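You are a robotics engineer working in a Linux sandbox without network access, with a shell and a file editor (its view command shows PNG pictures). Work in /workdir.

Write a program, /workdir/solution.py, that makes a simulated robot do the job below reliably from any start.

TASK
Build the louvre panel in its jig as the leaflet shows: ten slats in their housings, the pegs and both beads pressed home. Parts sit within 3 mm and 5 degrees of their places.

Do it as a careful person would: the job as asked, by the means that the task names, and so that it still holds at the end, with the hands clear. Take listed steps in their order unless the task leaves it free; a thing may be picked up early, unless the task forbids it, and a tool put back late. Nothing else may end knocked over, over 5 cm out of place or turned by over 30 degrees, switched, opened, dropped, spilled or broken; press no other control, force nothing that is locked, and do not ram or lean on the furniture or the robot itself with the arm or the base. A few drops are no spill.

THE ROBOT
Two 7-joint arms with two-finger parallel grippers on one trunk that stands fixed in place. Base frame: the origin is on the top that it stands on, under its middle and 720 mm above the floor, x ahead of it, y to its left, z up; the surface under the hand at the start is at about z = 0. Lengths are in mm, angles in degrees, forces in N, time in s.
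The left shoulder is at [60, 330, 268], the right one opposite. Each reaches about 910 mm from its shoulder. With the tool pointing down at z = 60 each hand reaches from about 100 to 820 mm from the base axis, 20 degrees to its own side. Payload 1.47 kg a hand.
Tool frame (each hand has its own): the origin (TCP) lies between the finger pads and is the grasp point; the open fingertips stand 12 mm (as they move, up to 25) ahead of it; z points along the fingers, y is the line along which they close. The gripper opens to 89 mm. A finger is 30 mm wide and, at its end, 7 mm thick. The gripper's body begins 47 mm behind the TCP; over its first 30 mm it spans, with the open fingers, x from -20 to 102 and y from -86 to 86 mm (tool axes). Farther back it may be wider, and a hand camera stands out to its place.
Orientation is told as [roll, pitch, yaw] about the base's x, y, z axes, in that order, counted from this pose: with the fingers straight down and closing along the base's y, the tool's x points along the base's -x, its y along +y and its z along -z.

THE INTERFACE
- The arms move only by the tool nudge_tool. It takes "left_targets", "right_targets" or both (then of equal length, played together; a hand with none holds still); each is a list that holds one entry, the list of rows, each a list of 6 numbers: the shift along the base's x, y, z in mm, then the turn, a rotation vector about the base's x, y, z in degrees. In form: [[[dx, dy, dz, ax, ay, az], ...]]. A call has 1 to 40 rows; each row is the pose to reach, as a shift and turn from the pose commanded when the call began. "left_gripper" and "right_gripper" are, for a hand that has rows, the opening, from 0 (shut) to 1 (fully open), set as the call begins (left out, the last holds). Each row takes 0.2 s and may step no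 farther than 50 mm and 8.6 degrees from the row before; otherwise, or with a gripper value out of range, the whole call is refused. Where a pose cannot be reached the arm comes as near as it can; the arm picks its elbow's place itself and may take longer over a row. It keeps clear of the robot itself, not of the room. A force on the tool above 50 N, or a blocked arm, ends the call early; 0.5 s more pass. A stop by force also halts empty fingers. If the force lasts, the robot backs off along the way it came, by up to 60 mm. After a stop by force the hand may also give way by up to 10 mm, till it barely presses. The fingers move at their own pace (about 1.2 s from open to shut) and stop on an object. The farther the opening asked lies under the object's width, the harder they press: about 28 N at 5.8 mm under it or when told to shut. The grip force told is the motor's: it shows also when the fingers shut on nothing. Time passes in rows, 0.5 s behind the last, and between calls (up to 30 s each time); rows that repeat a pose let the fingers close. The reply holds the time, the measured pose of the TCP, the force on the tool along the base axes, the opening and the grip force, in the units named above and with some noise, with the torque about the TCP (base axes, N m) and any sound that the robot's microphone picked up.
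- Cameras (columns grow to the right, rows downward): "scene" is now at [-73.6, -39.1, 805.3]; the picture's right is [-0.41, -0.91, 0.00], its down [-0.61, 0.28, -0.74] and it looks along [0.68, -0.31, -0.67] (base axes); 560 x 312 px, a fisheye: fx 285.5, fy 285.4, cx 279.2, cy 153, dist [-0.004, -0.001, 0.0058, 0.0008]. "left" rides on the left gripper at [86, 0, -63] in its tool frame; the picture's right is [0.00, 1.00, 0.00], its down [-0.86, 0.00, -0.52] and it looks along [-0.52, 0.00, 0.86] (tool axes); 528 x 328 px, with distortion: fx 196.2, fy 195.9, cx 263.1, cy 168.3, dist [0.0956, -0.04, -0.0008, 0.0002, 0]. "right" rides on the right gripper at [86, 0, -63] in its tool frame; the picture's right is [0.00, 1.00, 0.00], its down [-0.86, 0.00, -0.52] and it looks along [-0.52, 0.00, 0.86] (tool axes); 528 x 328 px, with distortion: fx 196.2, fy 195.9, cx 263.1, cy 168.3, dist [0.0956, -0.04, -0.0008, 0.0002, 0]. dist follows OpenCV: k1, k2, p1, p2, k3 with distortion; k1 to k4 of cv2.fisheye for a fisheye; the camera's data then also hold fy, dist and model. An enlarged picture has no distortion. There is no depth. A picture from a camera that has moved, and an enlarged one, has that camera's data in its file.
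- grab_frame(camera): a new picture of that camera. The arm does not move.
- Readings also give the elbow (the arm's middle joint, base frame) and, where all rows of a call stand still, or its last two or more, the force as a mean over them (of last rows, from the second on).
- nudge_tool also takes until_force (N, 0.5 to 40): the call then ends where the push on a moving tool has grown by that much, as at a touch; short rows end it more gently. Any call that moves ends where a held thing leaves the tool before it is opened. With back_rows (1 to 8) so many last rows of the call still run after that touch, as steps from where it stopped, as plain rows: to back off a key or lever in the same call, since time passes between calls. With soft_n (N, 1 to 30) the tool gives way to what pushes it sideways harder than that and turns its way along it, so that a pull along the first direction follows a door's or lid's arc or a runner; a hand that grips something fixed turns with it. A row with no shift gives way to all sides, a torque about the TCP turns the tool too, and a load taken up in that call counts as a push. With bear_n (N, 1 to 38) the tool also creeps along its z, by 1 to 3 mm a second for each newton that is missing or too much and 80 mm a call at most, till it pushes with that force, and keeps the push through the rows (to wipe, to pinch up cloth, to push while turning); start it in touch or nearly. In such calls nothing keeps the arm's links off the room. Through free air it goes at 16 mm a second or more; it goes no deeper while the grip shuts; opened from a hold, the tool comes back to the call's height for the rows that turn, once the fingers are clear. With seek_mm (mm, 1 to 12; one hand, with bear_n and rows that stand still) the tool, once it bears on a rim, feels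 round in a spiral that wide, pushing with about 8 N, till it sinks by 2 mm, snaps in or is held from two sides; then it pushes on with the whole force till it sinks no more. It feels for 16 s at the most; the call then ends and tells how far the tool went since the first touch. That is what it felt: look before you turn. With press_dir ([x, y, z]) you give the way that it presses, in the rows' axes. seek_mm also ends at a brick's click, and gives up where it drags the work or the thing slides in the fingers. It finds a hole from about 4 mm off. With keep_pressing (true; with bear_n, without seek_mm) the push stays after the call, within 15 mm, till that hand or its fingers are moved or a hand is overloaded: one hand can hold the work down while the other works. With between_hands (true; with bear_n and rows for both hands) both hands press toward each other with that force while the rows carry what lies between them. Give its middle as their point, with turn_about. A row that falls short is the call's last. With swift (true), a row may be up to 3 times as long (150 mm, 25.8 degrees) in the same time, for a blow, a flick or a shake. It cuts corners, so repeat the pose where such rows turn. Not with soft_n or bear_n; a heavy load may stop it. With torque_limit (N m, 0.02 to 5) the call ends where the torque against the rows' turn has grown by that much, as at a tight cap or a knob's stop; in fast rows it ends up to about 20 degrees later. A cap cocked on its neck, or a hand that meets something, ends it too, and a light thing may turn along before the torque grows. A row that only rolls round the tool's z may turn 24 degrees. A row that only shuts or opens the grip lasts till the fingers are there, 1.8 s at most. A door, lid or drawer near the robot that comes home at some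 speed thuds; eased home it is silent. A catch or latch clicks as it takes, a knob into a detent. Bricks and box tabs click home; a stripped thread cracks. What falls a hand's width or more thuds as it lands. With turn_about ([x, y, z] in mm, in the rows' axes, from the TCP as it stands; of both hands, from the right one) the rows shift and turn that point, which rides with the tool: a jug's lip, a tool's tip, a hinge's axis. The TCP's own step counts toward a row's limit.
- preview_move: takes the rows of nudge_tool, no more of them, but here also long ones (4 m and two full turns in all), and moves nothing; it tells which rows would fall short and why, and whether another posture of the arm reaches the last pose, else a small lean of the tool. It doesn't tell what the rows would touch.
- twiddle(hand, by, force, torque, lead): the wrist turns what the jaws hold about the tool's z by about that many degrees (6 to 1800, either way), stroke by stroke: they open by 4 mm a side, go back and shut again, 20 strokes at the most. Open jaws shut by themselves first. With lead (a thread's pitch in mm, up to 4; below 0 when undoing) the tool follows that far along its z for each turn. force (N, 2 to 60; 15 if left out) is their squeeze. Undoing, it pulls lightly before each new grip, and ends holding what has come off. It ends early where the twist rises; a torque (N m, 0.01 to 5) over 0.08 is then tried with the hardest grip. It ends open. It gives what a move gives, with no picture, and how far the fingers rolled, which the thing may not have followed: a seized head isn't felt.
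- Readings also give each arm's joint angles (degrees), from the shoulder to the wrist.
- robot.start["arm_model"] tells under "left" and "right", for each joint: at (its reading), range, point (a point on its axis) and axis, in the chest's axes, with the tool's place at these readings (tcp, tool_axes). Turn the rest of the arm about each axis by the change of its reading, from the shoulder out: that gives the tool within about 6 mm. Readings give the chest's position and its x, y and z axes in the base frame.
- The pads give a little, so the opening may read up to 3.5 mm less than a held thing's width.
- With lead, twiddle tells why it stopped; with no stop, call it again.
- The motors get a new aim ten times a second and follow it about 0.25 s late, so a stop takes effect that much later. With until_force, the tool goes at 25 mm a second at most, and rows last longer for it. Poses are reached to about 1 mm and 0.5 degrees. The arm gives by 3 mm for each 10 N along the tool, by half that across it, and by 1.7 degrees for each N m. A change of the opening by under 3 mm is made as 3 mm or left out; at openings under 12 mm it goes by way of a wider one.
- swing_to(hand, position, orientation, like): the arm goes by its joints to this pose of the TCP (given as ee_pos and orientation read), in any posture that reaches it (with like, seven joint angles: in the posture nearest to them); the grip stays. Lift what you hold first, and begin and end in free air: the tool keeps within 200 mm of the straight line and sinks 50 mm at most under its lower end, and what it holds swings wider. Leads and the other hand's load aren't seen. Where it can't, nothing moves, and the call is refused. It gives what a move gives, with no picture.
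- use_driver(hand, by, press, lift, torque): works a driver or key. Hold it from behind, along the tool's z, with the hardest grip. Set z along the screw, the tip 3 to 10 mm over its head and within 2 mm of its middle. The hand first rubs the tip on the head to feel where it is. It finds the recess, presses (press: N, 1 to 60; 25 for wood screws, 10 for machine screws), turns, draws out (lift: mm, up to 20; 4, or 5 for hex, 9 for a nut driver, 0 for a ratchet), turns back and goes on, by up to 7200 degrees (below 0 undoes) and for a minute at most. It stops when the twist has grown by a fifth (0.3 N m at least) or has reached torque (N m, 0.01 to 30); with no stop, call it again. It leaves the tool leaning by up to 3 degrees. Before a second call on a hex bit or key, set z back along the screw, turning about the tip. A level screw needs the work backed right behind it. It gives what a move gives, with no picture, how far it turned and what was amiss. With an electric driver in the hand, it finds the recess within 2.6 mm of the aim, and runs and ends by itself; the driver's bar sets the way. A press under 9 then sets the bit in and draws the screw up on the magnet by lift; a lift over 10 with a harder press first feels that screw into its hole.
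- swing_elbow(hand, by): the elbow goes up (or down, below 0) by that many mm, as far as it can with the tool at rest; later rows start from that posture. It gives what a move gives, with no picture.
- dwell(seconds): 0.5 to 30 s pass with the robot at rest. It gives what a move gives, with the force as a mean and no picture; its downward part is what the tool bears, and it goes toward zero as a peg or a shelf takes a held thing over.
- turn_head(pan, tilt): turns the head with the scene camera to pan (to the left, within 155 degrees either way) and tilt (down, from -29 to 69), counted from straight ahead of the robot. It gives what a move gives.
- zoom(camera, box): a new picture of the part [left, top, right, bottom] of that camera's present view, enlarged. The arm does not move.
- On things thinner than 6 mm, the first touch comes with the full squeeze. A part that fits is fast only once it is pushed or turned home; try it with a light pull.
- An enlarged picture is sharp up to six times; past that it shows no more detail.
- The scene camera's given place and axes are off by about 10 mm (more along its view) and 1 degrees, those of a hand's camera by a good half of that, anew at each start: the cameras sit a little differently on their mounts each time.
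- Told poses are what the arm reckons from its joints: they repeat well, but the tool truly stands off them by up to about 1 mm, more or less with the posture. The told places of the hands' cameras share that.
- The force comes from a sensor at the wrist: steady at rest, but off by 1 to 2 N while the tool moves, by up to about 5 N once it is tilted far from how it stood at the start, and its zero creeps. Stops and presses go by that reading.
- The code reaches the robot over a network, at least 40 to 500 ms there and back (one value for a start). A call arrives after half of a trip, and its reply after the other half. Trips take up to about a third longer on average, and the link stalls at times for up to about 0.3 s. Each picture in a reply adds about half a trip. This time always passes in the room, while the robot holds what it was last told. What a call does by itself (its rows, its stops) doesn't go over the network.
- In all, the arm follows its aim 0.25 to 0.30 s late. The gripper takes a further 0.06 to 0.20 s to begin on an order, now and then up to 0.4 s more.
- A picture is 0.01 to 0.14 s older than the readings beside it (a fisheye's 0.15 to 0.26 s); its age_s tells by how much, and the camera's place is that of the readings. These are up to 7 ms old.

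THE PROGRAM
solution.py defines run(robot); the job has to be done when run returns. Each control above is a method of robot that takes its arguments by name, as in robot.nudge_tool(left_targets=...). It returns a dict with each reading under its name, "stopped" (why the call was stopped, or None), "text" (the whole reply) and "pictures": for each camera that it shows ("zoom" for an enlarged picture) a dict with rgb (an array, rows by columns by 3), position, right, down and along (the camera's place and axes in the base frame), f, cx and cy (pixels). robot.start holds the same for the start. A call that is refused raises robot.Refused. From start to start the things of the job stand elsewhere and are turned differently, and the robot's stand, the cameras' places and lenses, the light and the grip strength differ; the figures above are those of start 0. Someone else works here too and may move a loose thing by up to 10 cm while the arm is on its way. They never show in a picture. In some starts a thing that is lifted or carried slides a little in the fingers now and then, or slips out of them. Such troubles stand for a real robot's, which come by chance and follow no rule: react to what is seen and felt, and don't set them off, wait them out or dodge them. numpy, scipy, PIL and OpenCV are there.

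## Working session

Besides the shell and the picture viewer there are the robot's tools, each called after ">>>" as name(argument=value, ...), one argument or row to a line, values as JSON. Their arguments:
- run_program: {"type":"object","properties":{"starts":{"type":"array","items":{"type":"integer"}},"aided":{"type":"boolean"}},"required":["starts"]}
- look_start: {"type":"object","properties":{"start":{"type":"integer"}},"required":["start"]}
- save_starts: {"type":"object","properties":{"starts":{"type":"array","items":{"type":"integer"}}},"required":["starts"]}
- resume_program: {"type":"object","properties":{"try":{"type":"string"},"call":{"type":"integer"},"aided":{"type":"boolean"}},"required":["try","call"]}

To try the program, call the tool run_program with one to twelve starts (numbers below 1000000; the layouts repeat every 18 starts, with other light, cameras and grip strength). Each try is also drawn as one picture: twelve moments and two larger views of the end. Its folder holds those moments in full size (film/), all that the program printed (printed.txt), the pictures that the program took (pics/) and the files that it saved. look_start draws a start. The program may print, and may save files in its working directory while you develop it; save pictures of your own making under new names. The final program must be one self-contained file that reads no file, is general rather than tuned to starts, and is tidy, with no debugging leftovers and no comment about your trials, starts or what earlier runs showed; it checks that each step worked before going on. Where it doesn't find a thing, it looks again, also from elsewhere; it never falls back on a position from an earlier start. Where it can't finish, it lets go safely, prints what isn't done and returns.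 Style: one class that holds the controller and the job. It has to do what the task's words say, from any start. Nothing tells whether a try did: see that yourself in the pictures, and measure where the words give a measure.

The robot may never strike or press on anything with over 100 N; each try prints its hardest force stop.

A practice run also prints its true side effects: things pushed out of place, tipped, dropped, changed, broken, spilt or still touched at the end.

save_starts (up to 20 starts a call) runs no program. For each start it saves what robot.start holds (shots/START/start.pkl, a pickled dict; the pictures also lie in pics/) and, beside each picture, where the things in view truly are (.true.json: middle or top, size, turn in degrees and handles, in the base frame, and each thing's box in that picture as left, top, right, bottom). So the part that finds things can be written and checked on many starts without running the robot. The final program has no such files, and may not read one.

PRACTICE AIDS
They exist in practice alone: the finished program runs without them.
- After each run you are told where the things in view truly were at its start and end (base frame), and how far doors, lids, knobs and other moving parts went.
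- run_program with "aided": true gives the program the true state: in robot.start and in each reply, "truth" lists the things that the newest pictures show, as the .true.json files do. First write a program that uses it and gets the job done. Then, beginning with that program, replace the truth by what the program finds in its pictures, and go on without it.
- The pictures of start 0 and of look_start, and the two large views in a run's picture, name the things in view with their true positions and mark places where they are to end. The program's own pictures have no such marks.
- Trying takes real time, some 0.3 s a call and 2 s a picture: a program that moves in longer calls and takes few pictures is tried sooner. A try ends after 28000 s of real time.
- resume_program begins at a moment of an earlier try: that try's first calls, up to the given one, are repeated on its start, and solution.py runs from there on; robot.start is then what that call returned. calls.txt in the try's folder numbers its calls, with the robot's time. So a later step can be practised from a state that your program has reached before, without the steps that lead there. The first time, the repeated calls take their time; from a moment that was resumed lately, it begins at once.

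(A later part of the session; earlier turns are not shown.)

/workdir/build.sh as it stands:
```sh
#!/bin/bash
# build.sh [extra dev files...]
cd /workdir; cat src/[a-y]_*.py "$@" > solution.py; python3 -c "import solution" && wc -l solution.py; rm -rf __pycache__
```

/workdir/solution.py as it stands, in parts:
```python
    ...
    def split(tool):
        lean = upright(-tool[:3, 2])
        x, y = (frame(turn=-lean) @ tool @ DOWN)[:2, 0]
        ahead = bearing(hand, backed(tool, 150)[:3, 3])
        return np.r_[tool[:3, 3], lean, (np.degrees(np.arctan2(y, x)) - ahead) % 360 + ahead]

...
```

```bash
cd /workdir; cat src/d_motion.py src/e_plan.py; cat dev/sum.py
```

```text
    # Moving

    def tool(self, hand):
        pose = frame(self.reading[hand + '_ee_pos'])
        pose[:3, :3] = Rotation.from_euler('xyz', self.reading[hand + '_orientation'], degrees=True).as_matrix()
        return pose @ DOWN

    def width(self, hand):
        return self.reading[hand + '_grip_width']

    def hand_boxes(self, hand):
        return self.tool(hand) @ gripper(self.width(hand))

    def call(self, control, **arguments):
        """Uses a control of the robot and keeps what the reply tells."""
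        reply = getattr(self.robot, control)(**arguments)
        self.reading = {**self.reading, **reply}
        self.snapped |= any(row.startswith('heard') and 'snap' in row for row in reply['text'].splitlines())
        if self.hold:
            self.hold.part.pose = self.tool(self.hold.hand) @ inv(self.hold.pose)
        return reply

    def move(self, hand, *poses, step=40, rest=0, opening=None, **options):
        """Takes the tool through the poses; returns whether a touch ended the way.

        Rows count from the commanded pose, which no reply gives: it is reckoned along, and evened out with the
        measured pose after each free move.
        """
        path = [self.aim[hand]]
        for pose in poses or path[:]:
            path += between(hand, path[-1], pose, step)
        path = path[1:] + path[-1:] * rest
        free = poses and not options
        if opening is not None:
            options[hand + '_gripper'] = float(opening / FULLY_OPEN)
        while path:
            start = self.aim[hand]
            rows = np.array([np.r_[pose[:3, 3] - start[:3, 3], turn_of(pose @ inv(start))] for pose in path[:40]])
            rows = rows[:20] if norm(rows[:, 3:], axis=1).max() > 165 else rows
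            stopped = self.call('nudge_tool', **{hand + '_targets': [rows.tolist()]}, **options)['stopped'] or ''
            self.aim[hand], path, tool = path[len(rows) - 1], path[len(rows):], self.tool(hand)
            touched = "on the row's line" in stopped
            if touched:
                way = unit(rows[-1, :3])
                self.aim[hand], self.samples[hand] = frame(way * (way @ (tool - start)[:3, 3])) @ start, 1
            elif stopped or 'bear_n' in options:
                self.aim[hand], self.samples[hand] = tool, 0
            elif free and not path:
                self.samples[hand] = min(self.samples[hand] + 1, 8)
                miss = inv(self.aim[hand]) @ tool
                share = 1 if norm(miss[:3, 3]) > 4 else 1 / self.samples[hand]
                self.aim[hand] = self.aim[hand] @ frame(share * miss[:3, 3], share * turn_of(miss))
            if self.hold and self.hold.hand == hand and ('left the tool' in stopped or self.width(hand) < 2):
                part, self.hold = self.hold.part, None
                self.lose(part)
                raise RuntimeError(f'the {part.shape.name} slipped out of the fingers')
            if stopped and free:
                raise RuntimeError(f'the {hand} arm was stopped on its way')
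            if stopped:
                return True
        return False

    def shift(self, hand, by, **options):
        return self.move(hand, frame(by) @ self.aim[hand], **options)

    def travel(self, hand, goal, opening=None):
        """Takes the tool to the goal along the lowest way that keeps it and its load clear of everything."""
        if not self.hold and goal is not PARKS[hand]:
            self.park(OTHER[hand])
            self.unwind(hand)
        start, world = self.aim[hand], self.known()
        boxes = gripper(max(self.width(hand), opening or 0))
        if self.hold and self.hold.hand == hand:
            form, world = self.hold.part.shape, self.known(self.hold.part)
            boxes = np.concatenate([boxes, inv(self.hold.pose) @ grown(form.boxes, form.half.max() / 12)])
        world = np.concatenate([solid(world), self.hand_boxes(OTHER[hand])])
        ways = []
        for level in min(start[2, 3], goal[2, 3]) + np.arange(0, 260, 15):
            ends = [frame(max(level - pose[2, 3], 0) * Z) @ pose for pose in (start, goal)]
            ways.append((min(gap(pose @ boxes, world) for pose in [ends[0], *between(hand, *ends, 20)]), ends))
            if ways[-1][0] > 15:
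                break
        room, ends = max(ways, key=lambda way: way[0])
        if room < 0:
            raise RuntimeError(f'there is no free way for the {hand} hand')
        self.move(hand, *ends, goal, step=20 if self.hold else 35, opening=opening)
        if norm((self.tool(hand) - goal)[:3, 3]) > 10:
            raise RuntimeError(f'the {hand} hand fell short')
        if not self.hold:
            self.raise_elbow(hand)

    def raise_elbow(self, hand):
        """Brings a sunken elbow up again, unless that would turn the right shoulder's bulge towards the leaflet."""
        twist = self.reading[hand + '_joint angles'][2]
        if abs(twist) > 28 and (hand == 'left' or twist > 0 or bearing(hand, self.aim[hand][:3, 3]) > 0):
            with suppress(self.robot.Refused):
                self.call('swing_elbow', hand=hand, by=40)
                self.aim[hand], self.samples[hand] = self.tool(hand), 1

    def unwind(self, hand):
        """Swings an arm whose shoulder or wrist has flipped over back into its usual posture, high in the air."""
        angles = self.reading[hand + '_joint angles']
        if abs(angles[2]) > 90 or angles[5] < 0:
            self.park(hand)
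            self.shift(hand, 80 * Z)
            with suppress(self.robot.Refused):
                self.call('swing_to', hand=hand, position=self.reading[hand + '_ee_pos'],
                          orientation=self.reading[hand + '_orientation'], like=EASY_POSTURE)
                self.aim[hand], self.samples[hand] = self.tool(hand), 1

    def unroll(self, hand):
        """Turns the wrist away from the nearer end of its range; the two arms mirror each other."""
        turn = -8.0 * np.sign(self.reading[hand + '_joint angles'][6] * SHOULDERS[hand][1])
        self.call('nudge_tool', **{hand + '_targets': [[[0, 0, 0, 0, 0, turn * row] for row in range(1, 11)]]})
        self.aim[hand] = self.tool(hand)

    def park(self, hand):
        if norm((self.aim[hand] - PARKS[hand])[:3, 3]) > 20:
            self.travel(hand, PARKS[hand])

    def look_at(self, hand, point, height, yaw=0, zoom=()):
        """Views of the point from about that high above it, with the hand turned by yaw from its easiest posture."""
        out, world, options = unit((point - SHOULDERS[hand]) * (1, 1, 0)), solid(self.known()), []
        for lean, back, rise in product((0, 15, 30), range(0, 241, 30), range(0, 161, 40)):
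            tool = pointing(point - back * out, bearing(hand, point) + 180 + yaw, lean * np.cross(-Z, out))
            tool = backed(tool, height + rise)
            options.append((strain(hand, tool) + lean / 10 + (back + rise) / 15, tool))
        for cost, tool in sorted(options, key=lambda option: option[0]):
            if cost < np.inf and gap(tool @ gripper(FULLY_OPEN), world) > 15:
                with suppress(RuntimeError):
                    self.travel(hand, tool, FULLY_OPEN)
                    return self.see(hand, *zoom)
                break
        return []

    def look_down(self, x, y):
        """A wide view from high above this place."""
        self.travel(nearer((x, y)), pointing((x - 30, y, 300), lean=-25 * Y), FULLY_OPEN)
        return self.see(nearer((x, y)))

    # Planning

    def ways_to_pick(self, part, grips):
        """The holds with which the part can be taken from where it lies, each as a chain of one with its cost.

        A grip like one that has just snagged is shunned, and given up after the second time.
        """
        world, chains = solid(self.known(part)), []
        tools = part.pose @ np.reshape([g.pose for g in grips], (-1, 4, 4))
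        for hand in OTHER:
            costs = np.where(leaning(tools) < 50, strain(hand, tools) + (leaning(tools) / 20) ** 2, np.inf)
            for g, tool, cost in zip(grips, tools, costs):
                snags = sum(norm((tool - snag)[:3, 3]) < 25 and abs(tool[:3, 1] @ snag[:3, 1]) > 0.9
                            for snag in self.snags)
                if cost < np.inf and snags < 2:
                    shut = gap(tool @ gripper(g.width), world)
                    tight, opening = min((cramp(min(shut, gap(swept(tool, wide), world))) + extra, wide)
                                         for wide, extra in ((g.width + 18, 0), (g.width + 10, 2), (g.width + 6, 5)))
                    hold = Record(hand=hand, part=part, pose=g.pose, width=g.width, opening=opening, depth=g.depth,
                                  exact=grips is part.shape.grips)
                    chains.append((cost + g.cost + tight + 8 * snags, [hold]))
        return [chain for chain in chains if chain[0] < np.inf]

    def way_to_seat(self, hold, seat, world, turns):
        """The cost of seating a part from this hold, the best of these turns in the seat and how short to let go."""
        tools = self.jig.pose @ seat.pose @ turns @ hold.pose
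        way = self.jig.pose[:3, :3] @ seat.way
        costs = np.where(tools[:, :3, 2] @ way < -0.75, strain(hold.hand, tools), np.inf)
        options = [(np.inf, 0, 0)]
        for i in np.argsort(costs)[:6]:
            for extra, short in enumerate(seat.shorts if costs[i] < min(options)[0] else ()):
                boxes = frame(short * way) @ tools[i] @ np.concatenate([gripper(hold.width), gripper(seat.opening)])
                options.append((costs[i] + 2 * extra + cramp(gap(boxes, world)), i, short))
        cost, i, short = min(options)
        return cost, turns[i], short

    def way_to_meet(self, giver, taker):
        """The cost of passing a part from one hold to another, and the part's pose for that."""
        room = gap(swept(giver.pose, giver.width, [0]), swept(taker.pose, taker.width + 14, (0, 25)))
        if room > 2:
            room = min(room, gap(swept(giver.pose, giver.width + 14, (0, 25)), swept(taker.pose, taker.width, [0])))
        if room <= 2:
            return np.inf, None
        across = unit((backed(giver.pose, 200) - backed(taker.pose, 200))[:3, 3]) * np.sign(SHOULDERS[giver.hand][1])
        ahead = unit(np.cross(across, 0.01 * (X + 2 * Y + 3 * Z) - giver.pose[:3, 2] - taker.pose[:3, 2]))
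        middle = frame((giver.pose + taker.pose)[:3, 3] / 2)
        middle[:3, :3] = np.c_[ahead, across, np.cross(ahead, across)]
        poses = frame(self.jig.pose[0, 3] * X) @ MEETINGS @ inv(middle)
        costs = sum(strain(h.hand, poses @ h.pose) + (leaning(poses @ h.pose) / 50) ** 2 for h in (giver, taker))
        costs += strain(taker.hand, backed(poses @ taker.pose, 100)) / 2
        return costs.min() + cramp(room - 2), poses[costs.argmin()]

    def plan(self, part, seat):
        """The cheapest chain of holds from where the part is into the seat, with at most two changes of hands."""
        world, seating, best = solid(self.known(part)), {}, (np.inf, [])

        def to_seat(hold):
            key = hold.hand, id(hold.pose)
            if key not in seating:
                seating[key] = self.way_to_seat(hold, seat, world, part.shape.alike)[0]
            return seating[key]

        chains = [(0, [self.hold])] if self.hold else self.ways_to_pick(part, part.shape.grips)
        for changes_left, breadth in ((2, 24), (1, 40), (0, 0)):
            seated = [(cost + to_seat(holds[-1]), holds) for cost, holds in chains]
            best = min([best] + seated, key=lambda chain: chain[0])
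            chains = sorted((chain for chain in chains if chain[0] + 20 < best[0]), key=lambda chain: chain[0])
            longer = []
            for hand, g in product(OTHER, part.shape.grips):
                hold = Record(hand=OTHER[hand], part=part, pose=g.pose, width=g.width, opening=g.width + 14, exact=True)
                givers = [chain for chain in chains if chain[1][-1].hand == hand][:breadth]
                if givers and (changes_left > 1 or to_seat(hold) < np.inf):
                    longer.append(min(((cost + 15 + g.cost + self.way_to_meet(holds[-1], hold)[0], holds + [hold])
                                       for cost, holds in givers), key=lambda chain: chain[0]))
            chains = [chain for chain in longer if chain[0] < np.inf]
        return best[1]
import sys,re,glob
for pat in sys.argv[1:]:
  for run in sorted(glob.glob('/workdir/runs/'+pat)):
    name=''; ev={}; lines=open(run+'/log.txt').read().split('\n'); out=[]
    for l in lines:
        m=re.match(r'> fill (.*) t=',l)
        if m: name=m.group(1)
        def add(k): ev.setdefault(name,[]).append(k)
        if "'seek_mm'" in l: add('s')
        if "'until_force': 10" in l: add('d')
        if '> hand_over' in l: add('H')
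        if '> find' in l: add('F')
        if 'DROP' in l: add('*')
        if 'PINCH' in l and '> pick' in l: add('p')
        if '> lay_down' in l: add('L')
        if '> drag' in l: add('G')
        if '> pry' in l: add('Y')
        if 'JITTER' in l: add('j')
        if '> press' in l and name.startswith(('peg','bead')): add('.')
        if 'SWING' in l: add('W')
        if '> press' in l and not name.startswith(('peg','bead')): add('P')
        if '!!' in l and 'slipped' not in l: out.append('   %s: %s'%(name,l.strip()))
        if l.strip().startswith('. #') and ('row ' in l) and 'TOUCH' not in l and 'sank' not in l and 'left the tool' not in l: out.append('   %s: %s'%(name,l.strip()[:230]))
        if 'unfilled' in l and '[]' not in l or 'Traceback' in l: out.append('   '+l)
    print(run.split('/')[-1],lines[-2],'|',' '.join('%s:%s'%(k.replace(' ',''),''.join(v)) for k,v in ev.items()))
    for o in out: print(o)
```

>>> run_program(
  starts=[87,94],
  aided=true,
)

```text
start 87: the program ran to its end; ended at 2703 s after 1256 calls; force stops 0; side effects: none; picture: runs/050_start87/film.png
truly, at the start (base frame, mm): closing stile middle [648.0, -112.0, 32.0], turned -87.0 degrees; louvre rail middle [409.0, -575.0, 32.0], turned 94.0 degrees; louvre rail middle [467.0, -480.0, 32.0], turned 90.0 degrees; louvre slat middle [607.0, 118.0, 33.0], turned 90.0 degrees; louvre slat middle [607.0, 165.0, 33.0], turned 90.0 degrees; louvre slat middle [607.0, 212.0, 33.0], turned 90.0 degrees; louvre slat middle [607.0, 259.0, 33.0], turned 90.0 degrees; louvre slat middle [607.0, 306.0, 33.0], turned 90.0 degrees; louvre slat middle [437.0, 118.0, 33.0], turned 90.0 degrees; louvre slat middle [437.0, 165.0, 33.0], turned 90.0 degrees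; louvre slat middle [437.0, 212.0, 33.0], turned 90.0 degrees; louvre slat middle [437.0, 259.0, 33.0], turned 90.0 degrees; louvre slat middle [437.0, 306.0, 33.0], turned 90.0 degrees; cover bead middle [522.0, -417.0, 26.0], turned -180.0 degrees; oak peg middle [637.0, -567.0, 39.0], turned 90.0 degrees; oak peg middle [637.0, -531.0, 39.0], turned 90.0 degrees
truly, at the end (base frame, mm): closing stile middle [579.0, -126.0, 32.0], turned 90.0 degrees; louvre rail middle [497.0, -297.0, 32.0], turned 90.0 degrees; louvre rail middle [497.0, 43.0, 32.0], turned 90.0 degrees; louvre slat middle [497.0, -30.0, 32.0], turned 90.0 degrees; louvre slat middle [496.0, -254.0, 32.0], turned 90.0 degrees; louvre slat middle [496.0, -114.0, 32.0], turned 90.0 degrees; louvre slat middle [497.0, -170.0, 32.0], turned 90.0 degrees; louvre slat middle [497.0, -198.0, 32.0], turned -90.0 degrees; louvre slat middle [496.0, -2.0, 32.0], turned 90.0 degrees; louvre slat middle [497.0, -58.0, 32.0], turned 90.0 degrees; louvre slat middle [497.0, -86.0, 32.0], turned 90.0 degrees; louvre slat middle [497.0, -142.0, 32.0], turned -90.0 degrees; louvre slat middle [496.0, -226.0, 32.0], turned 90.0 degrees; cover bead middle [420.0, -127.0, 50.0], turned -90.0 degrees; oak peg middle [579.0, -296.0, 39.0], turned 93.0 degrees; oak peg middle [415.0, 43.0, 39.0], turned 167.0 degrees
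closing stile: the closing stile slipped out of the fingers
rail 2: the rail slipped out of the fingers
peg 1: the peg slipped out of the fingers
peg 2: the peg slipped out of the fingers
peg 2: the peg slipped out of the fingers
peg 4: no peg can be taken
slat 4: the slat slipped out of the fingers
slat 4: the slat slipped out of the fingers
slat 4: the slat slipped out of the fingers
slat 6: the slat slipped out of the fingers
slat 6: the slat slipped out of the fingers
slat 8: the slat slipped out of the fingers
slat 8: the slat slipped out of the fingers
slat 8: the fingers missed the slat
slat 9: the slat slipped out of the fingers
slat 9: the slat slipped out of the fingers
slat 10: the slat slipped out of the fingers
slat 10: the fingers met something above the slat
slat 10: the slat slipped out of the fingers
bead 1: the bead slipped out of the fingers
The panel is built.

start 94: the program ran to its end; ended at 2446 s after 1110 calls; force stops 0; side effects: none; picture: runs/050_start94/film.png
truly, at the start (base frame, mm): closing stile middle [660.0, -227.0, 32.0], turned 90.0 degrees; louvre rail middle [377.0, -668.0, 32.0], turned -71.0 degrees; louvre rail middle [467.0, -580.0, 32.0], turned 90.0 degrees; louvre slat middle [607.0, 18.0, 33.0], turned 90.0 degrees; louvre slat middle [607.0, 65.0, 33.0], turned 90.0 degrees; louvre slat middle [607.0, 112.0, 33.0], turned 90.0 degrees; louvre slat middle [607.0, 159.0, 33.0], turned 90.0 degrees; louvre slat middle [607.0, 206.0, 33.0], turned 90.0 degrees; louvre slat middle [437.0, 18.0, 33.0], turned 90.0 degrees; louvre slat middle [437.0, 65.0, 33.0], turned 90.0 degrees; louvre slat middle [437.0, 112.0, 33.0], turned 90.0 degrees; louvre slat middle [437.0, 159.0, 33.0], turned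 90.0 degrees; louvre slat middle [437.0, 206.0, 33.0], turned 90.0 degrees; cover bead middle [522.0, -517.0, 26.0], turned -180.0 degrees; oak peg middle [637.0, -667.0, 39.0], turned 90.0 degrees; oak peg middle [637.0, -631.0, 39.0], turned 90.0 degrees
truly, at the end (base frame, mm): closing stile middle [579.0, -227.0, 32.0], turned 90.0 degrees; louvre rail middle [497.0, -397.0, 32.0], turned -90.0 degrees; louvre rail middle [497.0, -57.0, 32.0], turned 90.0 degrees; louvre slat middle [497.0, -103.0, 32.0], turned 90.0 degrees; louvre slat middle [496.0, -131.0, 32.0], turned 90.0 degrees; louvre slat middle [496.0, -187.0, 32.0], turned 90.0 degrees; louvre slat middle [496.0, -215.0, 32.0], turned -90.0 degrees; louvre slat middle [496.0, -271.0, 32.0], turned 90.0 degrees; louvre slat middle [498.0, -327.0, 32.0], turned -90.0 degrees; louvre slat middle [498.0, -355.0, 32.0], turned 90.0 degrees; louvre slat middle [497.0, -159.0, 32.0], turned 90.0 degrees; louvre slat middle [497.0, -243.0, 32.0], turned 90.0 degrees; louvre slat middle [497.0, -299.0, 32.0], turned -90.0 degrees; cover bead middle [420.0, -227.0, 50.0], turned -90.0 degrees; oak peg middle [415.0, -397.0, 39.0], turned -2.0 degrees; oak peg middle [579.0, -397.0, 39.0], turned 126.0 degrees
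peg 4: the peg slipped out of the fingers
slat 1: the slat slipped out of the fingers
slat 1: the slat slipped out of the fingers
slat 1: the slat slipped out of the fingers
slat 1: the fingers missed the slat
slat 5: the slat slipped out of the fingers
slat 5: the slat slipped out of the fingers
slat 8: the slat slipped out of the fingers
slat 8: the slat slipped out of the fingers
slat 8: the slat slipped out of the fingers
slat 8: the slat slipped out of the fingers
slat 9: no slat can be taken
slat 9: the slat slipped out of the fingers
bead 1: the bead slipped out of the fingers
The panel is built.
```

```bash
cd /workdir; rm -rf /tmp/src_050; cp -r src /tmp/src_050; python3 dev/sum.py '050*' | cut -c1-260; ./build.sh; awk 'length>120' solution.py | wc -l; python3 -m pyflakes solution.py 2>&1 | head; sed -n 1,205p src/a_geometry.py
```

```text
050_start87 END t=2703 calls 1256 cpu 352 | closingstile:F rail2:*F peg1:*FHs. peg2:*F*Fs. peg3:s. peg4:GFpLFHs. slat4:F*FH*H slat6:*FH*FH slat8:FH*FH slat9:F*FH slat10:pL*FpFpLFW*H bead1:Fs. bead2:.
   slat 8: !! pick the fingers missed the slat
   slat 10: !! pick the fingers met something above the slat
050_start94 END t=2446 calls 1110 cpu 316 | rail1:d peg1:s. peg2:sd. peg3:s. peg4:*Fs. slat1:F*F*FFH slat5:*FFH slat8:*FH*FH*HFH slat9:YFF*FH slat10:pLF bead1:F. bead2:s.
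   slat 1: !! pick the fingers missed the slat
1621 solution.py
0
python3.13: No module named pyflakes
"""Builds a louvre panel in its jig with two arms and their hand cameras.

Poses are 4 x 4 matrices in the base frame, lengths are mm and angles degrees. A box is the
matrix that maps the cube from -1 to 1 onto it. An edge sample is four vectors: a point, the
stretch of edge around it and the normals of the two faces that meet there. A part's own x runs along
its length, a peg's towards its head; the z of the others points up when they are built in.
"""
from contextlib import suppress
from itertools import product
from types import SimpleNamespace as Record

import cv2
import numpy as np
from numpy.linalg import inv, norm
from scipy.spatial.transform import Rotation

X, Y, Z = np.eye(3)
SIDES = (-1, 1)
DOWN = np.diag([-1.0, 1, -1, 1])
SHOULDERS = {'right': np.array([60.0, -330, 268]), 'left': np.array([60.0, 330, 268])}
OTHER = {'right': 'left', 'left': 'right'}
FULLY_OPEN = 88.8
HOUSINGS = -127.7 + 28 * np.arange(10)
VIVID = 3 * np.eye(3) - 2 / 3


def unit(v):
    return v / np.maximum(norm(v, axis=-1, keepdims=True), 1e-9)


def frame(place=(0, 0, 0), turn=(0, 0, 0)):
    """The pose with this origin, turned by this rotation vector."""
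    pose = np.eye(4)
    pose[:3, :3] = cv2.Rodrigues(np.radians(np.array(turn, float)))[0]
    pose[:3, 3] = place
    return pose


def turn_of(pose):
    return Rotation.from_matrix(pose[:3, :3]).as_rotvec(degrees=True)


def apply(pose, points):
    return np.asarray(points, float) @ pose[:3, :3].T + pose[:3, 3]


def box(x, y, z):
    low, high = np.sort(np.array([x, y, z], float)).T
    return frame((low + high) / 2) @ np.diag([*(high - low) / 2, 1])


def grown(boxes, margin):
    boxes = np.array(boxes)
    boxes[:, :3, :3] *= 1 + margin / norm(boxes[:, :3, :3], axis=1, keepdims=True)
    return boxes


def extent(boxes):
    """The lowest and the highest coordinates that the boxes reach."""
    sizes = abs(boxes[:, :3, :3]).sum(2)
    return np.array([(boxes[:, :3, 3] - sizes).min(0), (boxes[:, :3, 3] + sizes).max(0)])


def gap(ours, theirs):
    """The least distance between two sets of boxes; below zero they overlap."""
    apart = ours[:, None, :3, 3] - theirs[None, :, :3, 3]
    sizes = [abs(b[:, :3, :3]).sum(2) for b in (ours, theirs)]
    i, j = np.nonzero((abs(apart) - sizes[0][:, None] - sizes[1][None]).max(2) < 20)
    if not len(i):
        return 20.0
    a, b = ours[i, :3, :3].transpose(0, 2, 1), theirs[j, :3, :3].transpose(0, 2, 1)
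    axes = unit(np.concatenate([a, b, np.cross(a[:, :, None], b[:, None]).reshape(-1, 9, 3) + 1e-6 * X], 1))
    spans = abs(axes @ np.concatenate([a, b], 1).transpose(0, 2, 1)).sum(2)
    return (abs(axes @ apart[i, j, :, None])[..., 0] - spans).max(1).min()


def first_hit(boxes, starts, ends):
    """The share of each line from a start to an end that lies before the first box."""
    back = inv(boxes)
    a, b = (np.atleast_2d(p) @ back[:, :3, :3].transpose(0, 2, 1) + back[:, None, :3, 3] for p in (starts, ends))
    rate = 1 / (b - a + 1e-12)
    middle, half = -a * rate, abs(rate)
    enter, leave = (middle - half).max(2), (middle + half).min(2)
    return np.where((enter < leave) & (leave > 0), enter, 1).min(0).clip(0, 1)


def gripper(opening):
    """The hand's boxes in its tool frame; the first two are the fingertips."""
    tip, inner = tip_reach(opening), opening / 2
    fingers = [((-half, half), (side * inner, side * (inner + thick)), (tip - back, tip - front))
               for half, thick, front, back in ((15, 8.5, 0, 18), (15, 14, 18, 36), (15, 22, 36, 56), (12, 42, 56, 105))
               for side in SIDES]
    body = [((-24, 24), (-52, 52), (-100, -47)), ((-38, 38), (-50, 50), (-250, -85)),
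            ((-57, -30), (-18, 18), (-125, -72)), ((72, 104), (-22, 22), (-95, -66))]
    return np.array([box(*ranges) for ranges in fingers + body])


def tip_reach(opening):
    """How far the fingertips stand ahead of the tool's origin."""
    return np.interp(opening, (0, 6, 26, 40, 60, 88.8), (24.3, 25.1, 25.1, 24.2, 21.2, 12.1))


def grip(spot, yaw, depth, width, cost):
    """A way to hold a part: the tool's pose in the part's frame, with the fingertips that deep under the spot."""
    pose = spot @ frame(turn=yaw * Z) @ DOWN @ frame((depth - tip_reach(width)) * Z)
    return Record(pose=pose, depth=depth, width=width, cost=cost)


def bar_grips(across, up, depths, stride):
    grips = []
    for face, stage, pitch, yaw, depth in product((0, 90, 180, 270), range(-2, 3), (-20, 0, 20), (0, 180), depths):
        corners = apply(frame(turn=-face * X), [(0, -across, up[0]), (0, across, up[1])])
        spot = frame(turn=face * X) @ frame((stage * stride, corners[:, 1].mean(), corners[:, 2].max()), pitch * Y)
        cost = stage ** 2 + abs(pitch) / 5 + 3 * (depth < depths[0])
        grips.append(grip(spot, yaw, depth, np.ptp(corners[:, 1]), cost))
    return grips


def peg_grips():
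    """Grips on the head from its end, and on the shank or the head from the side."""
    grips = []
    for roll in (frame(turn=angle * X) for angle in range(0, 360, 45)):
        grips += [grip(roll @ frame(21 * X, (90 + pitch) * Y), 0, depth, 12.6, cost)
                  for pitch, depth, cost in ((0, 10, 0), (-15, 8, 5), (15, 8, 5), (-25, 6, 10), (25, 6, 10))]
        grips += [grip(roll @ frame(x * X), yaw, depth, width, cost) for yaw in (0, 180)
                  for x, depth, width, cost in ((-13, 7, 8, 0), (-13, 2.5, 8, 2), (22, 7, 12.6, 0), (22, 4, 12.6, 2))]
    return grips


def pinches(form, pose):
    """Grips on the corners of a part that lies awry, good only for taking it to a better place."""
    grips, ahead = [], np.degrees(np.arctan2(pose[1, 0], pose[0, 0]))
    shares, yaws = ([0], range(0, 360, 30)) if form is PEG else (np.arange(-3, 4) * 0.27, (0, 180))
    for share, yaw, roll, pitch in product(shares, yaws, (-24, -12, 0, 12, 24), (-20, 0, 20)):
        spot = inv(pose) @ frame(apply(pose, share * form.half * X), (ahead + yaw) * Z) @ frame(turn=(roll, pitch, 0))
        points = apply(inv(spot), form.edges[:, 0])
        _, y, z = points[abs(points[:, 0]) < 12].T
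        if len(y) and np.ptp(y) < 60:
            spot = spot @ frame((0, y.min() + np.ptp(y) / 2, min(z[y < y.min() + 1].max(), z[y > y.max() - 1].max())))
            grips += [grip(spot, 0, depth, np.ptp(y), 8 * share ** 2 + abs(pitch) / 5 - depth) for depth in (5, 2, 0)]
    return grips


def line(start, end, face, other):
    start, end = np.array(start, float), np.array(end, float)
    count = int(np.ceil(norm(end - start) ** 0.75 / 2.5))
    step = (end - start) / count
    return [[start + step * (i + 0.5), step, face, other] for i in range(count)]


def ring(radius, count=16):
    angles = np.arange(count) * 2 * np.pi / count
    return radius * np.c_[np.cos(angles), np.sin(angles)]


def hole(middle, radius, face):
    return [[np.add(middle, (radius * x, radius * y, 0)), (-y * radius * 0.8, x * radius * 0.8, 0), face, face]
            for x, y in ring(1, 8)]


def prism(outline, low, high, axes=(X, Y, Z)):
    """The edges of an anticlockwise outline in the first two axes, drawn out along the third."""
    corners = np.array(outline, float)
    following = np.roll(corners, -1, 0)
    faces = unit((following - corners) @ [-Y, X])
    edges = []
    for a, b, face, before in zip(corners, following, faces, np.roll(faces, 1, 0)):
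        edges += line((*a, low), (*b, low), face, -Z) + line((*a, high), (*b, high), face, Z)
        edges += line((*a, low), (*a, high), face, before)
    return list(np.array(edges) @ np.array(axes))


def turned(profile, count=16):
    """The edges of a solid turned about x; the profile lists x and radius from end to end."""
    (x, radius), edges = np.transpose(profile), []
    slopes = unit(np.c_[-np.diff(radius), np.diff(x)])
    for angle in np.arange(count) * 360 / count:
        outs = [frame(turn=(angle + more * 180 / count) * X)[:3, 1] for more in (-1, 0, 1)]
        faces = [slopes @ [X, out] for out in outs]
        points = np.outer(x, X) + np.outer(radius, outs[1])
        for i in range(1, len(x) - 1):
            stretch = np.cross(X, outs[1]) * radius[i] * 2 * np.pi / count
            edges.append([points[i], stretch, faces[1][i - 1], faces[1][i]])
            if i < len(x) - 2:
                edges += line(points[i], points[i + 1], faces[0][i], faces[2][i])
    return edges


def block(x, y, z):
    x, y, z = np.sort([x, y, z])
    return prism([(x[0], y[0]), (x[1], y[0]), (x[1], y[1]), (x[0], y[1])], *z)


def wooden(red, yellow, level):
    return (red > -0.035) & (yellow > np.maximum(red + 0.02, 0.11)) | (level > 240)


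def green(red, yellow, level):
    return (red < -0.06) & (yellow > 0.02)


def brown(red, yellow, level):
    return (red > 0.24) & (yellow > 0.26) & (yellow < 1.6 * red)
```

```bash
cd /workdir; sed -n 330,480p src/a_geometry.py
```

```text
def solid(things):
    return np.concatenate([np.zeros((0, 4, 4))] + [t.pose @ t.shape.boxes for t in things if t.pose is not None])


def inward(edges):
    return edges[:, 0] - 3.3 * unit(edges[:, 2] + edges[:, 3])


def facing(edges, eye):
    """Which edges can be seen from the eye; a round surface shows only its outline."""
    front = ((eye[..., None, None, :] - edges[:, :1]) * edges[:, 2:]).sum(-1) > 0
    bend = (edges[:, 2] * edges[:, 3]).sum(1)
    return np.where((bend > 0.72) & (bend < 0.999), front[..., 0] ^ front[..., 1], front.any(-1))


def levers(axes, points, ways):
    """How far each point goes along its way for a shift along, or a turn about, each of the axes."""
    ways = ways @ axes[:3, :3]
    return np.c_[ways, np.radians(np.cross(apply(inv(axes), points), ways))]


def sample(image, spots):
    return cv2.remap(image, spots.astype(np.float32), None, cv2.INTER_LINEAR, borderMode=cv2.BORDER_REPLICATE)


def heading(ways, slack=0):
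    """Which of eight directions in a picture the ways have, give or take the slack."""
    eighths = np.arctan2(ways[..., 1], ways[..., 0]) * 8 / np.pi
    return np.array([(eighths + more).round().astype(int) % 8 for more in {0, -slack, slack}])


def same(form, pose, other, distance, angle):
    """Whether two poses of a shape lie within that distance and angle of each other."""
    change = inv(other) @ pose
    cosine = change[0, 0] if form is PEG else max((np.trace(change @ turn) - 2) / 2 for turn in form.alike)
    return norm(change[:3, 3]) < distance and cosine > np.cos(np.radians(angle))


def among(form, pose, others, distance, angle):
    return any(same(form, pose, other, distance, angle) for other in others)


def along(lines):
    """Poses at either end of each line, with x along it and y level."""
    lines = np.concatenate([lines, lines[:, ::-1]])
    ways = unit(lines[:, 1] - lines[:, 0])
    level = unit(np.cross(Z, ways))
    poses = np.tile(np.eye(4), (len(lines), 1, 1))
    poses[:, :3] = np.stack([ways, level, np.cross(ways, level), lines[:, 0]], -1)
    return poses


def upright(way):
    """The turn that takes the base's z to this direction."""
    return unit(np.cross(Z, way)) * np.degrees(np.arccos(np.clip(way[2], -1, 1)))


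def jumps(*ranges):
    """All combinations of shifts along x and z and turns about y, each given as its limits and its step."""
    values = [np.arange(low, high + 1, step) for low, high, step in ranges]
    return np.array([frame((x, 0, z), pitch * Y) for x, z, pitch in product(*values)])


LYING = (3, 3, 0.4, 0.3, 0.3, 2)
FLIPS = np.array([frame(turn=180 * axis) for axis in (0 * X, X, Y, Z)])
LENGTHWISE = jumps((-100, 100, 4), (0, 0, 1), (0, 0, 1))
WITHIN_PITCH = jumps((-28, 28, 4), (0, 0, 1), (0, 0, 1))
SIDEWAYS = np.array([frame((x, y, 0)) for x, y in product(range(-9, 10, 3), repeat=2)])
IN_FINGERS = np.concatenate([jumps((0, 0, 1), (-4, 8, 4), (-42, 42, 3)), jumps((-24, 24, 4), (0, 0, 1), (0, 0, 1))])
IN_SEAT = jumps((0, 0, 1), (0, 36, 3), (-12, 12, 4))


def pointing(place, yaw=180, lean=0 * Z):
    """The tool's pose with the fingers down, turned by yaw and then leaned by that rotation vector."""
    return frame(place, lean) @ frame(turn=yaw * Z) @ DOWN


def backed(tools, distance):
    return tools @ frame(-distance * Z)


def leaning(tools):
    return np.degrees(np.arccos(np.clip(-tools[..., 2, 2], -1, 1)))


def bearing(hand, point):
    x, y, _ = point - SHOULDERS[hand]
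    return np.degrees(np.arctan2(y, x))


def nearer(point):
    return 'left' if point[1] > 0 else 'right'


def swept(tool, opening, distances=(0, 20, 45)):
    """The hand's boxes on its way to this pose."""
    return np.concatenate([backed(tool, distance) @ gripper(opening) for distance in distances])


def cramp(room):
    """The cost of having only so much room."""
    return max(4 - room, 0) ** 2 / 4 if room > 0.3 else np.inf


def strain(hand, tools):
    """The cost of the arm's posture, elbow up, at these poses of the tool; infinite where it is of no use.

    A low upper arm would lie on the leaflet, a straight wrist is singular and the wrist's roll has its limits.
    """
    z, reach = tools[..., :3, 2], tools[..., :3, 3] - SHOULDERS[hand]
    forearm = unit(reach * (1, 1, 0))
    for _ in range(3):
        out = unit(np.cross(np.cross(z, forearm), z))
        wrist = reach - 247 * z - 76 * out
        span = norm(wrist, axis=-1)
        rise = np.arcsin(wrist[..., 2] / span)
        at_shoulder, at_wrist = (np.arccos(np.clip((a * a + span ** 2 - b * b) / (2 * a * span), -1, 1))
                                 for a, b in ((297.7, 351.2), (351.2, 297.7)))
        slope = (rise - at_wrist - np.radians(12.7))[..., None]
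        forearm = unit(wrist * (1, 1, 0)) * np.cos(slope) + Z * np.sin(slope)
    pitch = 79.8 - np.degrees(rise + at_shoulder)
    bend, roll = (np.degrees(np.arccos((a * b).sum(-1).clip(-1, 1)))
                  for a, b in ((forearm, z), (out, tools[..., :3, 0])))
    cost = (pitch - 41).clip(0) ** 2 / 10 + 6 * (pitch - 48).clip(0) + (30 - bend).clip(0) ** 2 / 20 + (roll / 90) ** 2
    able = (pitch < 57) & (bend > 15) & (bend < 150) & (roll < 155) & (span > 200) & (out[..., 2] < 0.8)
    return np.where(able, cost, np.inf)


def between(hand, start, end, step):
    """Poses from the start to the end, a row apart, on the way that keeps the wrist's roll in its range."""
    def split(tool):
        lean = upright(-tool[:3, 2])
        x, y = (frame(turn=-lean) @ tool @ DOWN)[:2, 0]
        ahead = bearing(hand, backed(tool, 150)[:3, 3])
        return np.r_[tool[:3, 3], lean, (np.degrees(np.arctan2(y, x)) - ahead) % 360 + ahead]

    start, end = split(start), split(end)
    change = end - start
    count = int(max(norm(change[:3]) / step, (norm(change[3:6]) + abs(change[6])) / 8)) + 1
    return [pointing(row[:3], row[6], row[3:6]) for row in np.linspace(start, end, count + 1)[1:]]


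PARKS = {'right': pointing((360, -430, 300)), 'left': pointing((350, 480, 300))}
EASY_POSTURE = [0, 0, 0, 120, 0, 60, 0]
MEETINGS = np.array([frame((x, y, 140), yaw * Z) @ frame(turn=spin * Y)
                     for x, y, yaw, spin in product((0, 50), (-80, 0, 80), (-25, 0, 25), range(0, 360, 45))])
```

>>> run_program(
  starts=[1012,1013,1018,1022,1023,1025],
)

```text
start 1012: the program ran to its end; ended at 1446 s after 823 calls; force stops 0; side effects: none; picture: runs/051_start1012/film.png
truly, at the start (base frame, mm): closing stile middle [660.0, -227.0, 32.0], turned 90.0 degrees; louvre rail middle [377.0, -668.0, 32.0], turned -71.0 degrees; louvre rail middle [467.0, -580.0, 32.0], turned 90.0 degrees; louvre slat middle [607.0, 18.0, 33.0], turned 90.0 degrees; louvre slat middle [607.0, 65.0, 33.0], turned 90.0 degrees; louvre slat middle [607.0, 112.0, 33.0], turned 90.0 degrees; louvre slat middle [607.0, 159.0, 33.0], turned 90.0 degrees; louvre slat middle [607.0, 206.0, 33.0], turned 90.0 degrees; louvre slat middle [437.0, 18.0, 33.0], turned 90.0 degrees; louvre slat middle [437.0, 65.0, 33.0], turned 90.0 degrees; louvre slat middle [437.0, 112.0, 33.0], turned 90.0 degrees; louvre slat middle [437.0, 159.0, 33.0], turned 90.0 degrees; louvre slat middle [437.0, 206.0, 33.0], turned 90.0 degrees; cover bead middle [522.0, -517.0, 26.0], turned -180.0 degrees; oak peg middle [637.0, -667.0, 39.0], turned 90.0 degrees; oak peg middle [637.0, -631.0, 39.0], turned 90.0 degrees
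truly, at the end (base frame, mm): closing stile middle [579.0, -227.0, 32.0], turned 90.0 degrees; louvre rail middle [496.0, -397.0, 32.0], turned -90.0 degrees; louvre rail middle [497.0, -57.0, 32.0], turned 90.0 degrees; louvre slat middle [497.0, -131.0, 32.0], turned 90.0 degrees; louvre slat middle [496.0, -159.0, 32.0], turned 90.0 degrees; louvre slat middle [496.0, -215.0, 32.0], turned 90.0 degrees; louvre slat middle [497.0, -271.0, 32.0], turned 90.0 degrees; louvre slat middle [497.0, -327.0, 32.0], turned 90.0 degrees; louvre slat middle [496.0, -103.0, 32.0], turned 90.0 degrees; louvre slat middle [497.0, -187.0, 32.0], turned 90.0 degrees; louvre slat middle [496.0, -243.0, 32.0], turned 90.0 degrees; louvre slat middle [497.0, -299.0, 32.0], turned 90.0 degrees; louvre slat middle [496.0, -355.0, 32.0], turned 90.0 degrees; cover bead middle [420.0, -227.0, 50.0], turned -90.0 degrees; oak peg middle [415.0, -397.0, 39.0], turned 33.0 degrees; oak peg middle [579.0, -397.0, 39.0], turned 103.0 degrees
slat 5: the slat slipped out of the fingers
slat 9: it does not go in
slat 9: it does not go in
slat 9: it does not go in
slat 9: the slat slipped out of the fingers
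slat 9: the slat does not sit in the fingers as it should
slat 9: the slat slipped out of the fingers
The panel is built.

start 1013: the program ran to its end; ended at 1103 s after 595 calls; force stops 0; side effects: none; picture: runs/051_start1013/film.png
truly, at the start (base frame, mm): closing stile middle [660.0, -127.0, 32.0], turned 90.0 degrees; louvre rail middle [489.0, -602.0, 27.0], turned 106.0 degrees; louvre rail middle [467.0, -480.0, 32.0], turned 90.0 degrees; louvre slat middle [607.0, 118.0, 33.0], turned 90.0 degrees; louvre slat middle [607.0, 165.0, 33.0], turned 90.0 degrees; louvre slat middle [607.0, 212.0, 33.0], turned 90.0 degrees; louvre slat middle [607.0, 259.0, 33.0], turned 90.0 degrees; louvre slat middle [607.0, 306.0, 33.0], turned 90.0 degrees; louvre slat middle [437.0, 118.0, 33.0], turned 90.0 degrees; louvre slat middle [437.0, 165.0, 33.0], turned 90.0 degrees; louvre slat middle [437.0, 212.0, 33.0], turned 90.0 degrees; louvre slat middle [437.0, 259.0, 33.0], turned 90.0 degrees; louvre slat middle [437.0, 306.0, 33.0], turned 90.0 degrees; cover bead middle [522.0, -417.0, 26.0], turned -180.0 degrees; oak peg middle [637.0, -567.0, 39.0], turned 90.0 degrees; oak peg middle [637.0, -531.0, 39.0], turned 90.0 degrees
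truly, at the end (base frame, mm): closing stile middle [579.0, -126.0, 32.0], turned 90.0 degrees; louvre rail middle [497.0, -297.0, 32.0], turned 90.0 degrees; louvre rail middle [497.0, 43.0, 32.0], turned 90.0 degrees; louvre slat middle [497.0, -30.0, 32.0], turned 90.0 degrees; louvre slat middle [497.0, -58.0, 32.0], turned 90.0 degrees; louvre slat middle [496.0, -114.0, 32.0], turned 90.0 degrees; louvre slat middle [497.0, -142.0, 32.0], turned 90.0 degrees; louvre slat middle [497.0, -198.0, 32.0], turned 90.0 degrees; louvre slat middle [497.0, -2.0, 32.0], turned 90.0 degrees; louvre slat middle [497.0, -86.0, 32.0], turned 90.0 degrees; louvre slat middle [497.0, -254.0, 32.0], turned -90.0 degrees; louvre slat middle [497.0, -170.0, 32.0], turned 90.0 degrees; louvre slat middle [497.0, -226.0, 32.0], turned 90.0 degrees; cover bead middle [420.0, -127.0, 50.0], turned -90.0 degrees; oak peg middle [415.0, -297.0, 39.0], turned 125.0 degrees; oak peg middle [579.0, -296.0, 39.0], turned 128.0 degrees
rail 1: the rail is not where it was
slat 6: the slat slipped out of the fingers
slat 10: no slat can be taken
The panel is built.

start 1018: the program ran to its end; ended at 1094 s after 564 calls; force stops 0; side effects: none; picture: runs/051_start1018/film.png
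truly, at the start (base frame, mm): closing stile middle [610.0, 123.0, 32.0], turned 90.0 degrees; louvre rail middle [458.0, -361.0, 24.0], turned 86.0 degrees; louvre rail middle [417.0, -230.0, 32.0], turned 90.0 degrees; louvre slat middle [557.0, 368.0, 33.0], turned 90.0 degrees; louvre slat middle [557.0, 415.0, 33.0], turned 90.0 degrees; louvre slat middle [557.0, 462.0, 33.0], turned 90.0 degrees; louvre slat middle [557.0, 509.0, 33.0], turned 90.0 degrees; louvre slat middle [557.0, 556.0, 33.0], turned 90.0 degrees; louvre slat middle [387.0, 368.0, 33.0], turned 90.0 degrees; louvre slat middle [387.0, 415.0, 33.0], turned 90.0 degrees; louvre slat middle [387.0, 462.0, 33.0], turned 90.0 degrees; louvre slat middle [387.0, 509.0, 33.0], turned 90.0 degrees; louvre slat middle [387.0, 556.0, 33.0], turned 90.0 degrees; cover bead middle [472.0, -167.0, 26.0], turned -180.0 degrees; oak peg middle [587.0, -317.0, 39.0], turned 90.0 degrees; oak peg middle [587.0, -281.0, 39.0], turned 90.0 degrees
truly, at the end (base frame, mm): closing stile middle [529.0, 124.0, 32.0], turned 90.0 degrees; louvre rail middle [447.0, -47.0, 32.0], turned 90.0 degrees; louvre rail middle [447.0, 293.0, 32.0], turned 90.0 degrees; louvre slat middle [447.0, 220.0, 32.0], turned 90.0 degrees; louvre slat middle [447.0, 164.0, 32.0], turned 90.0 degrees; louvre slat middle [447.0, 108.0, 32.0], turned 90.0 degrees; louvre slat middle [446.0, 52.0, 32.0], turned 90.0 degrees; louvre slat middle [447.0, -4.0, 32.0], turned 90.0 degrees; louvre slat middle [447.0, 248.0, 32.0], turned 90.0 degrees; louvre slat middle [447.0, 192.0, 32.0], turned 90.0 degrees; louvre slat middle [447.0, 136.0, 32.0], turned 90.0 degrees; louvre slat middle [447.0, 80.0, 32.0], turned 90.0 degrees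; louvre slat middle [447.0, 24.0, 32.0], turned 90.0 degrees; cover bead middle [370.0, 123.0, 50.0], turned -90.0 degrees; oak peg middle [365.0, -47.0, 39.0], turned 126.0 degrees; oak peg middle [529.0, -46.0, 39.0], turned 135.0 degrees
The panel is built.

start 1022: the program ran to its end; ended at 938 s after 527 calls; force stops 0; side effects: none; picture: runs/051_start1022/film.png
truly, at the start (base frame, mm): closing stile middle [660.0, -177.0, 32.0], turned 90.0 degrees; louvre rail middle [467.0, -602.0, 32.0], turned 90.0 degrees; louvre rail middle [446.0, -535.0, 32.0], turned 81.0 degrees; louvre slat middle [607.0, 68.0, 33.0], turned 90.0 degrees; louvre slat middle [607.0, 115.0, 33.0], turned 90.0 degrees; louvre slat middle [607.0, 162.0, 33.0], turned 90.0 degrees; louvre slat middle [607.0, 209.0, 33.0], turned 90.0 degrees; louvre slat middle [607.0, 256.0, 33.0], turned 90.0 degrees; louvre slat middle [437.0, 68.0, 33.0], turned 90.0 degrees; louvre slat middle [437.0, 115.0, 33.0], turned 90.0 degrees; louvre slat middle [437.0, 162.0, 33.0], turned 90.0 degrees; louvre slat middle [437.0, 209.0, 33.0], turned 90.0 degrees; louvre slat middle [437.0, 256.0, 33.0], turned 90.0 degrees; cover bead middle [522.0, -467.0, 26.0], turned -180.0 degrees; oak peg middle [637.0, -617.0, 39.0], turned 90.0 degrees; oak peg middle [637.0, -581.0, 39.0], turned 90.0 degrees
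truly, at the end (base frame, mm): closing stile middle [579.0, -177.0, 32.0], turned 90.0 degrees; louvre rail middle [497.0, -347.0, 32.0], turned 90.0 degrees; louvre rail middle [497.0, -7.0, 32.0], turned 90.0 degrees; louvre slat middle [497.0, -81.0, 32.0], turned 90.0 degrees; louvre slat middle [497.0, -137.0, 32.0], turned 90.0 degrees; louvre slat middle [497.0, -193.0, 32.0], turned 90.0 degrees; louvre slat middle [497.0, -249.0, 32.0], turned 90.0 degrees; louvre slat middle [497.0, -305.0, 32.0], turned 90.0 degrees; louvre slat middle [497.0, -53.0, 32.0], turned 90.0 degrees; louvre slat middle [497.0, -109.0, 32.0], turned 90.0 degrees; louvre slat middle [497.0, -165.0, 32.0], turned 90.0 degrees; louvre slat middle [497.0, -221.0, 32.0], turned 90.0 degrees; louvre slat middle [497.0, -277.0, 32.0], turned 90.0 degrees; cover bead middle [420.0, -177.0, 50.0], turned -90.0 degrees; oak peg middle [415.0, -347.0, 39.0], turned 126.0 degrees; oak peg middle [579.0, -347.0, 39.0], turned 116.0 degrees
The panel is built.

start 1023: the program ran to its end; ended at 1230 s after 535 calls; force stops 0; side effects: none; picture: runs/051_start1023/film.png
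truly, at the start (base frame, mm): closing stile middle [648.0, -112.0, 32.0], turned -87.0 degrees; louvre rail middle [409.0, -575.0, 32.0], turned 94.0 degrees; louvre rail middle [467.0, -480.0, 32.0], turned 90.0 degrees; louvre slat middle [607.0, 118.0, 33.0], turned 90.0 degrees; louvre slat middle [607.0, 165.0, 33.0], turned 90.0 degrees; louvre slat middle [607.0, 212.0, 33.0], turned 90.0 degrees; louvre slat middle [607.0, 259.0, 33.0], turned 90.0 degrees; louvre slat middle [607.0, 306.0, 33.0], turned 90.0 degrees; louvre slat middle [437.0, 118.0, 33.0], turned 90.0 degrees; louvre slat middle [437.0, 165.0, 33.0], turned 90.0 degrees; louvre slat middle [437.0, 212.0, 33.0], turned 90.0 degrees; louvre slat middle [437.0, 259.0, 33.0], turned 90.0 degrees; louvre slat middle [437.0, 306.0, 33.0], turned 90.0 degrees; cover bead middle [522.0, -417.0, 26.0], turned -180.0 degrees; oak peg middle [637.0, -567.0, 39.0], turned 90.0 degrees; oak peg middle [637.0, -531.0, 39.0], turned 90.0 degrees
truly, at the end (base frame, mm): closing stile middle [579.0, -126.0, 32.0], turned 90.0 degrees; louvre rail middle [498.0, -297.0, 32.0], turned 90.0 degrees; louvre rail middle [497.0, 43.0, 32.0], turned 90.0 degrees; louvre slat middle [497.0, -30.0, 32.0], turned 90.0 degrees; louvre slat middle [497.0, -86.0, 32.0], turned 90.0 degrees; louvre slat middle [497.0, -142.0, 32.0], turned 90.0 degrees; louvre slat middle [497.0, -198.0, 32.0], turned 90.0 degrees; louvre slat middle [498.0, -254.0, 32.0], turned 90.0 degrees; louvre slat middle [497.0, -2.0, 32.0], turned 90.0 degrees; louvre slat middle [497.0, -58.0, 32.0], turned 90.0 degrees; louvre slat middle [498.0, -114.0, 32.0], turned 90.0 degrees; louvre slat middle [497.0, -170.0, 32.0], turned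 90.0 degrees; louvre slat middle [498.0, -226.0, 32.0], turned 90.0 degrees; cover bead middle [420.0, -127.0, 50.0], turned -90.0 degrees; oak peg middle [415.0, -297.0, 39.0], turned 92.0 degrees; oak peg middle [579.0, -296.0, 39.0], turned 92.0 degrees
The panel is built.

start 1025: the program ran to its end; ended at 974 s after 547 calls; force stops 0; side effects: none; picture: runs/051_start1025/film.png
truly, at the start (base frame, mm): closing stile middle [660.0, -227.0, 32.0], turned 90.0 degrees; louvre rail middle [458.0, -675.0, 32.0], turned -112.0 degrees; louvre rail middle [467.0, -580.0, 32.0], turned 90.0 degrees; louvre slat middle [607.0, 18.0, 33.0], turned 90.0 degrees; louvre slat middle [607.0, 65.0, 33.0], turned 90.0 degrees; louvre slat middle [607.0, 112.0, 33.0], turned 90.0 degrees; louvre slat middle [607.0, 159.0, 33.0], turned 90.0 degrees; louvre slat middle [607.0, 206.0, 33.0], turned 90.0 degrees; louvre slat middle [437.0, 18.0, 33.0], turned 90.0 degrees; louvre slat middle [437.0, 65.0, 33.0], turned 90.0 degrees; louvre slat middle [437.0, 112.0, 33.0], turned 90.0 degrees; louvre slat middle [437.0, 159.0, 33.0], turned 90.0 degrees; louvre slat middle [437.0, 206.0, 33.0], turned 90.0 degrees; cover bead middle [522.0, -517.0, 26.0], turned -180.0 degrees; oak peg middle [637.0, -667.0, 39.0], turned 90.0 degrees; oak peg middle [637.0, -631.0, 39.0], turned 90.0 degrees
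truly, at the end (base frame, mm): closing stile middle [579.0, -227.0, 32.0], turned 90.0 degrees; louvre rail middle [497.0, -397.0, 32.0], turned -90.0 degrees; louvre rail middle [497.0, -57.0, 32.0], turned 90.0 degrees; louvre slat middle [497.0, -130.0, 32.0], turned 90.0 degrees; louvre slat middle [497.0, -186.0, 32.0], turned 90.0 degrees; louvre slat middle [497.0, -242.0, 32.0], turned 90.0 degrees; louvre slat middle [497.0, -298.0, 32.0], turned 90.0 degrees; louvre slat middle [497.0, -354.0, 32.0], turned -90.0 degrees; louvre slat middle [497.0, -102.0, 32.0], turned 90.0 degrees; louvre slat middle [497.0, -158.0, 32.0], turned 90.0 degrees; louvre slat middle [496.0, -214.0, 32.0], turned 90.0 degrees; louvre slat middle [497.0, -270.0, 32.0], turned 90.0 degrees; louvre slat middle [497.0, -326.0, 32.0], turned 90.0 degrees; cover bead middle [420.0, -226.0, 50.0], turned -90.0 degrees; oak peg middle [415.0, -396.0, 39.0], turned 166.0 degrees; oak peg middle [579.0, -397.0, 39.0], turned 127.0 degrees
The panel is built.
```

```bash
cd /workdir; ls runs/051_start1012 runs/051_start1012/film; python3 -c "
from PIL import Image
print(Image.open('runs/051_start1012/film.png').size)
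import glob
print([(f.split('/')[-1],Image.open(f).size) for f in sorted(glob.glob('runs/051_start1012/film/*.png'))][-4:])"; md5sum solution.py; cat src/[a-y]_*.py | md5sum
```

```text
runs/051_start1012:
calls.txt
film
film.png
pics
printed.txt
solution.py

runs/051_start1012/film:
00_0s.png
01_39s.png
02_112s.png
03_155s.png
04_223s.png
05_315s.png
06_487s.png
07_694s.png
08_861s.png
09_1006s.png
10_1243s.png
11_1446s.png
(1280, 1000)
[('08_861s.png', (640, 400)), ('09_1006s.png', (640, 400)), ('10_1243s.png', (640, 400)), ('11_1446s.png', (640, 400))]
b33820ecc9a605ddc94b432a2b0176bd  solution.py
b33820ecc9a605ddc94b432a2b0176bd  -
```

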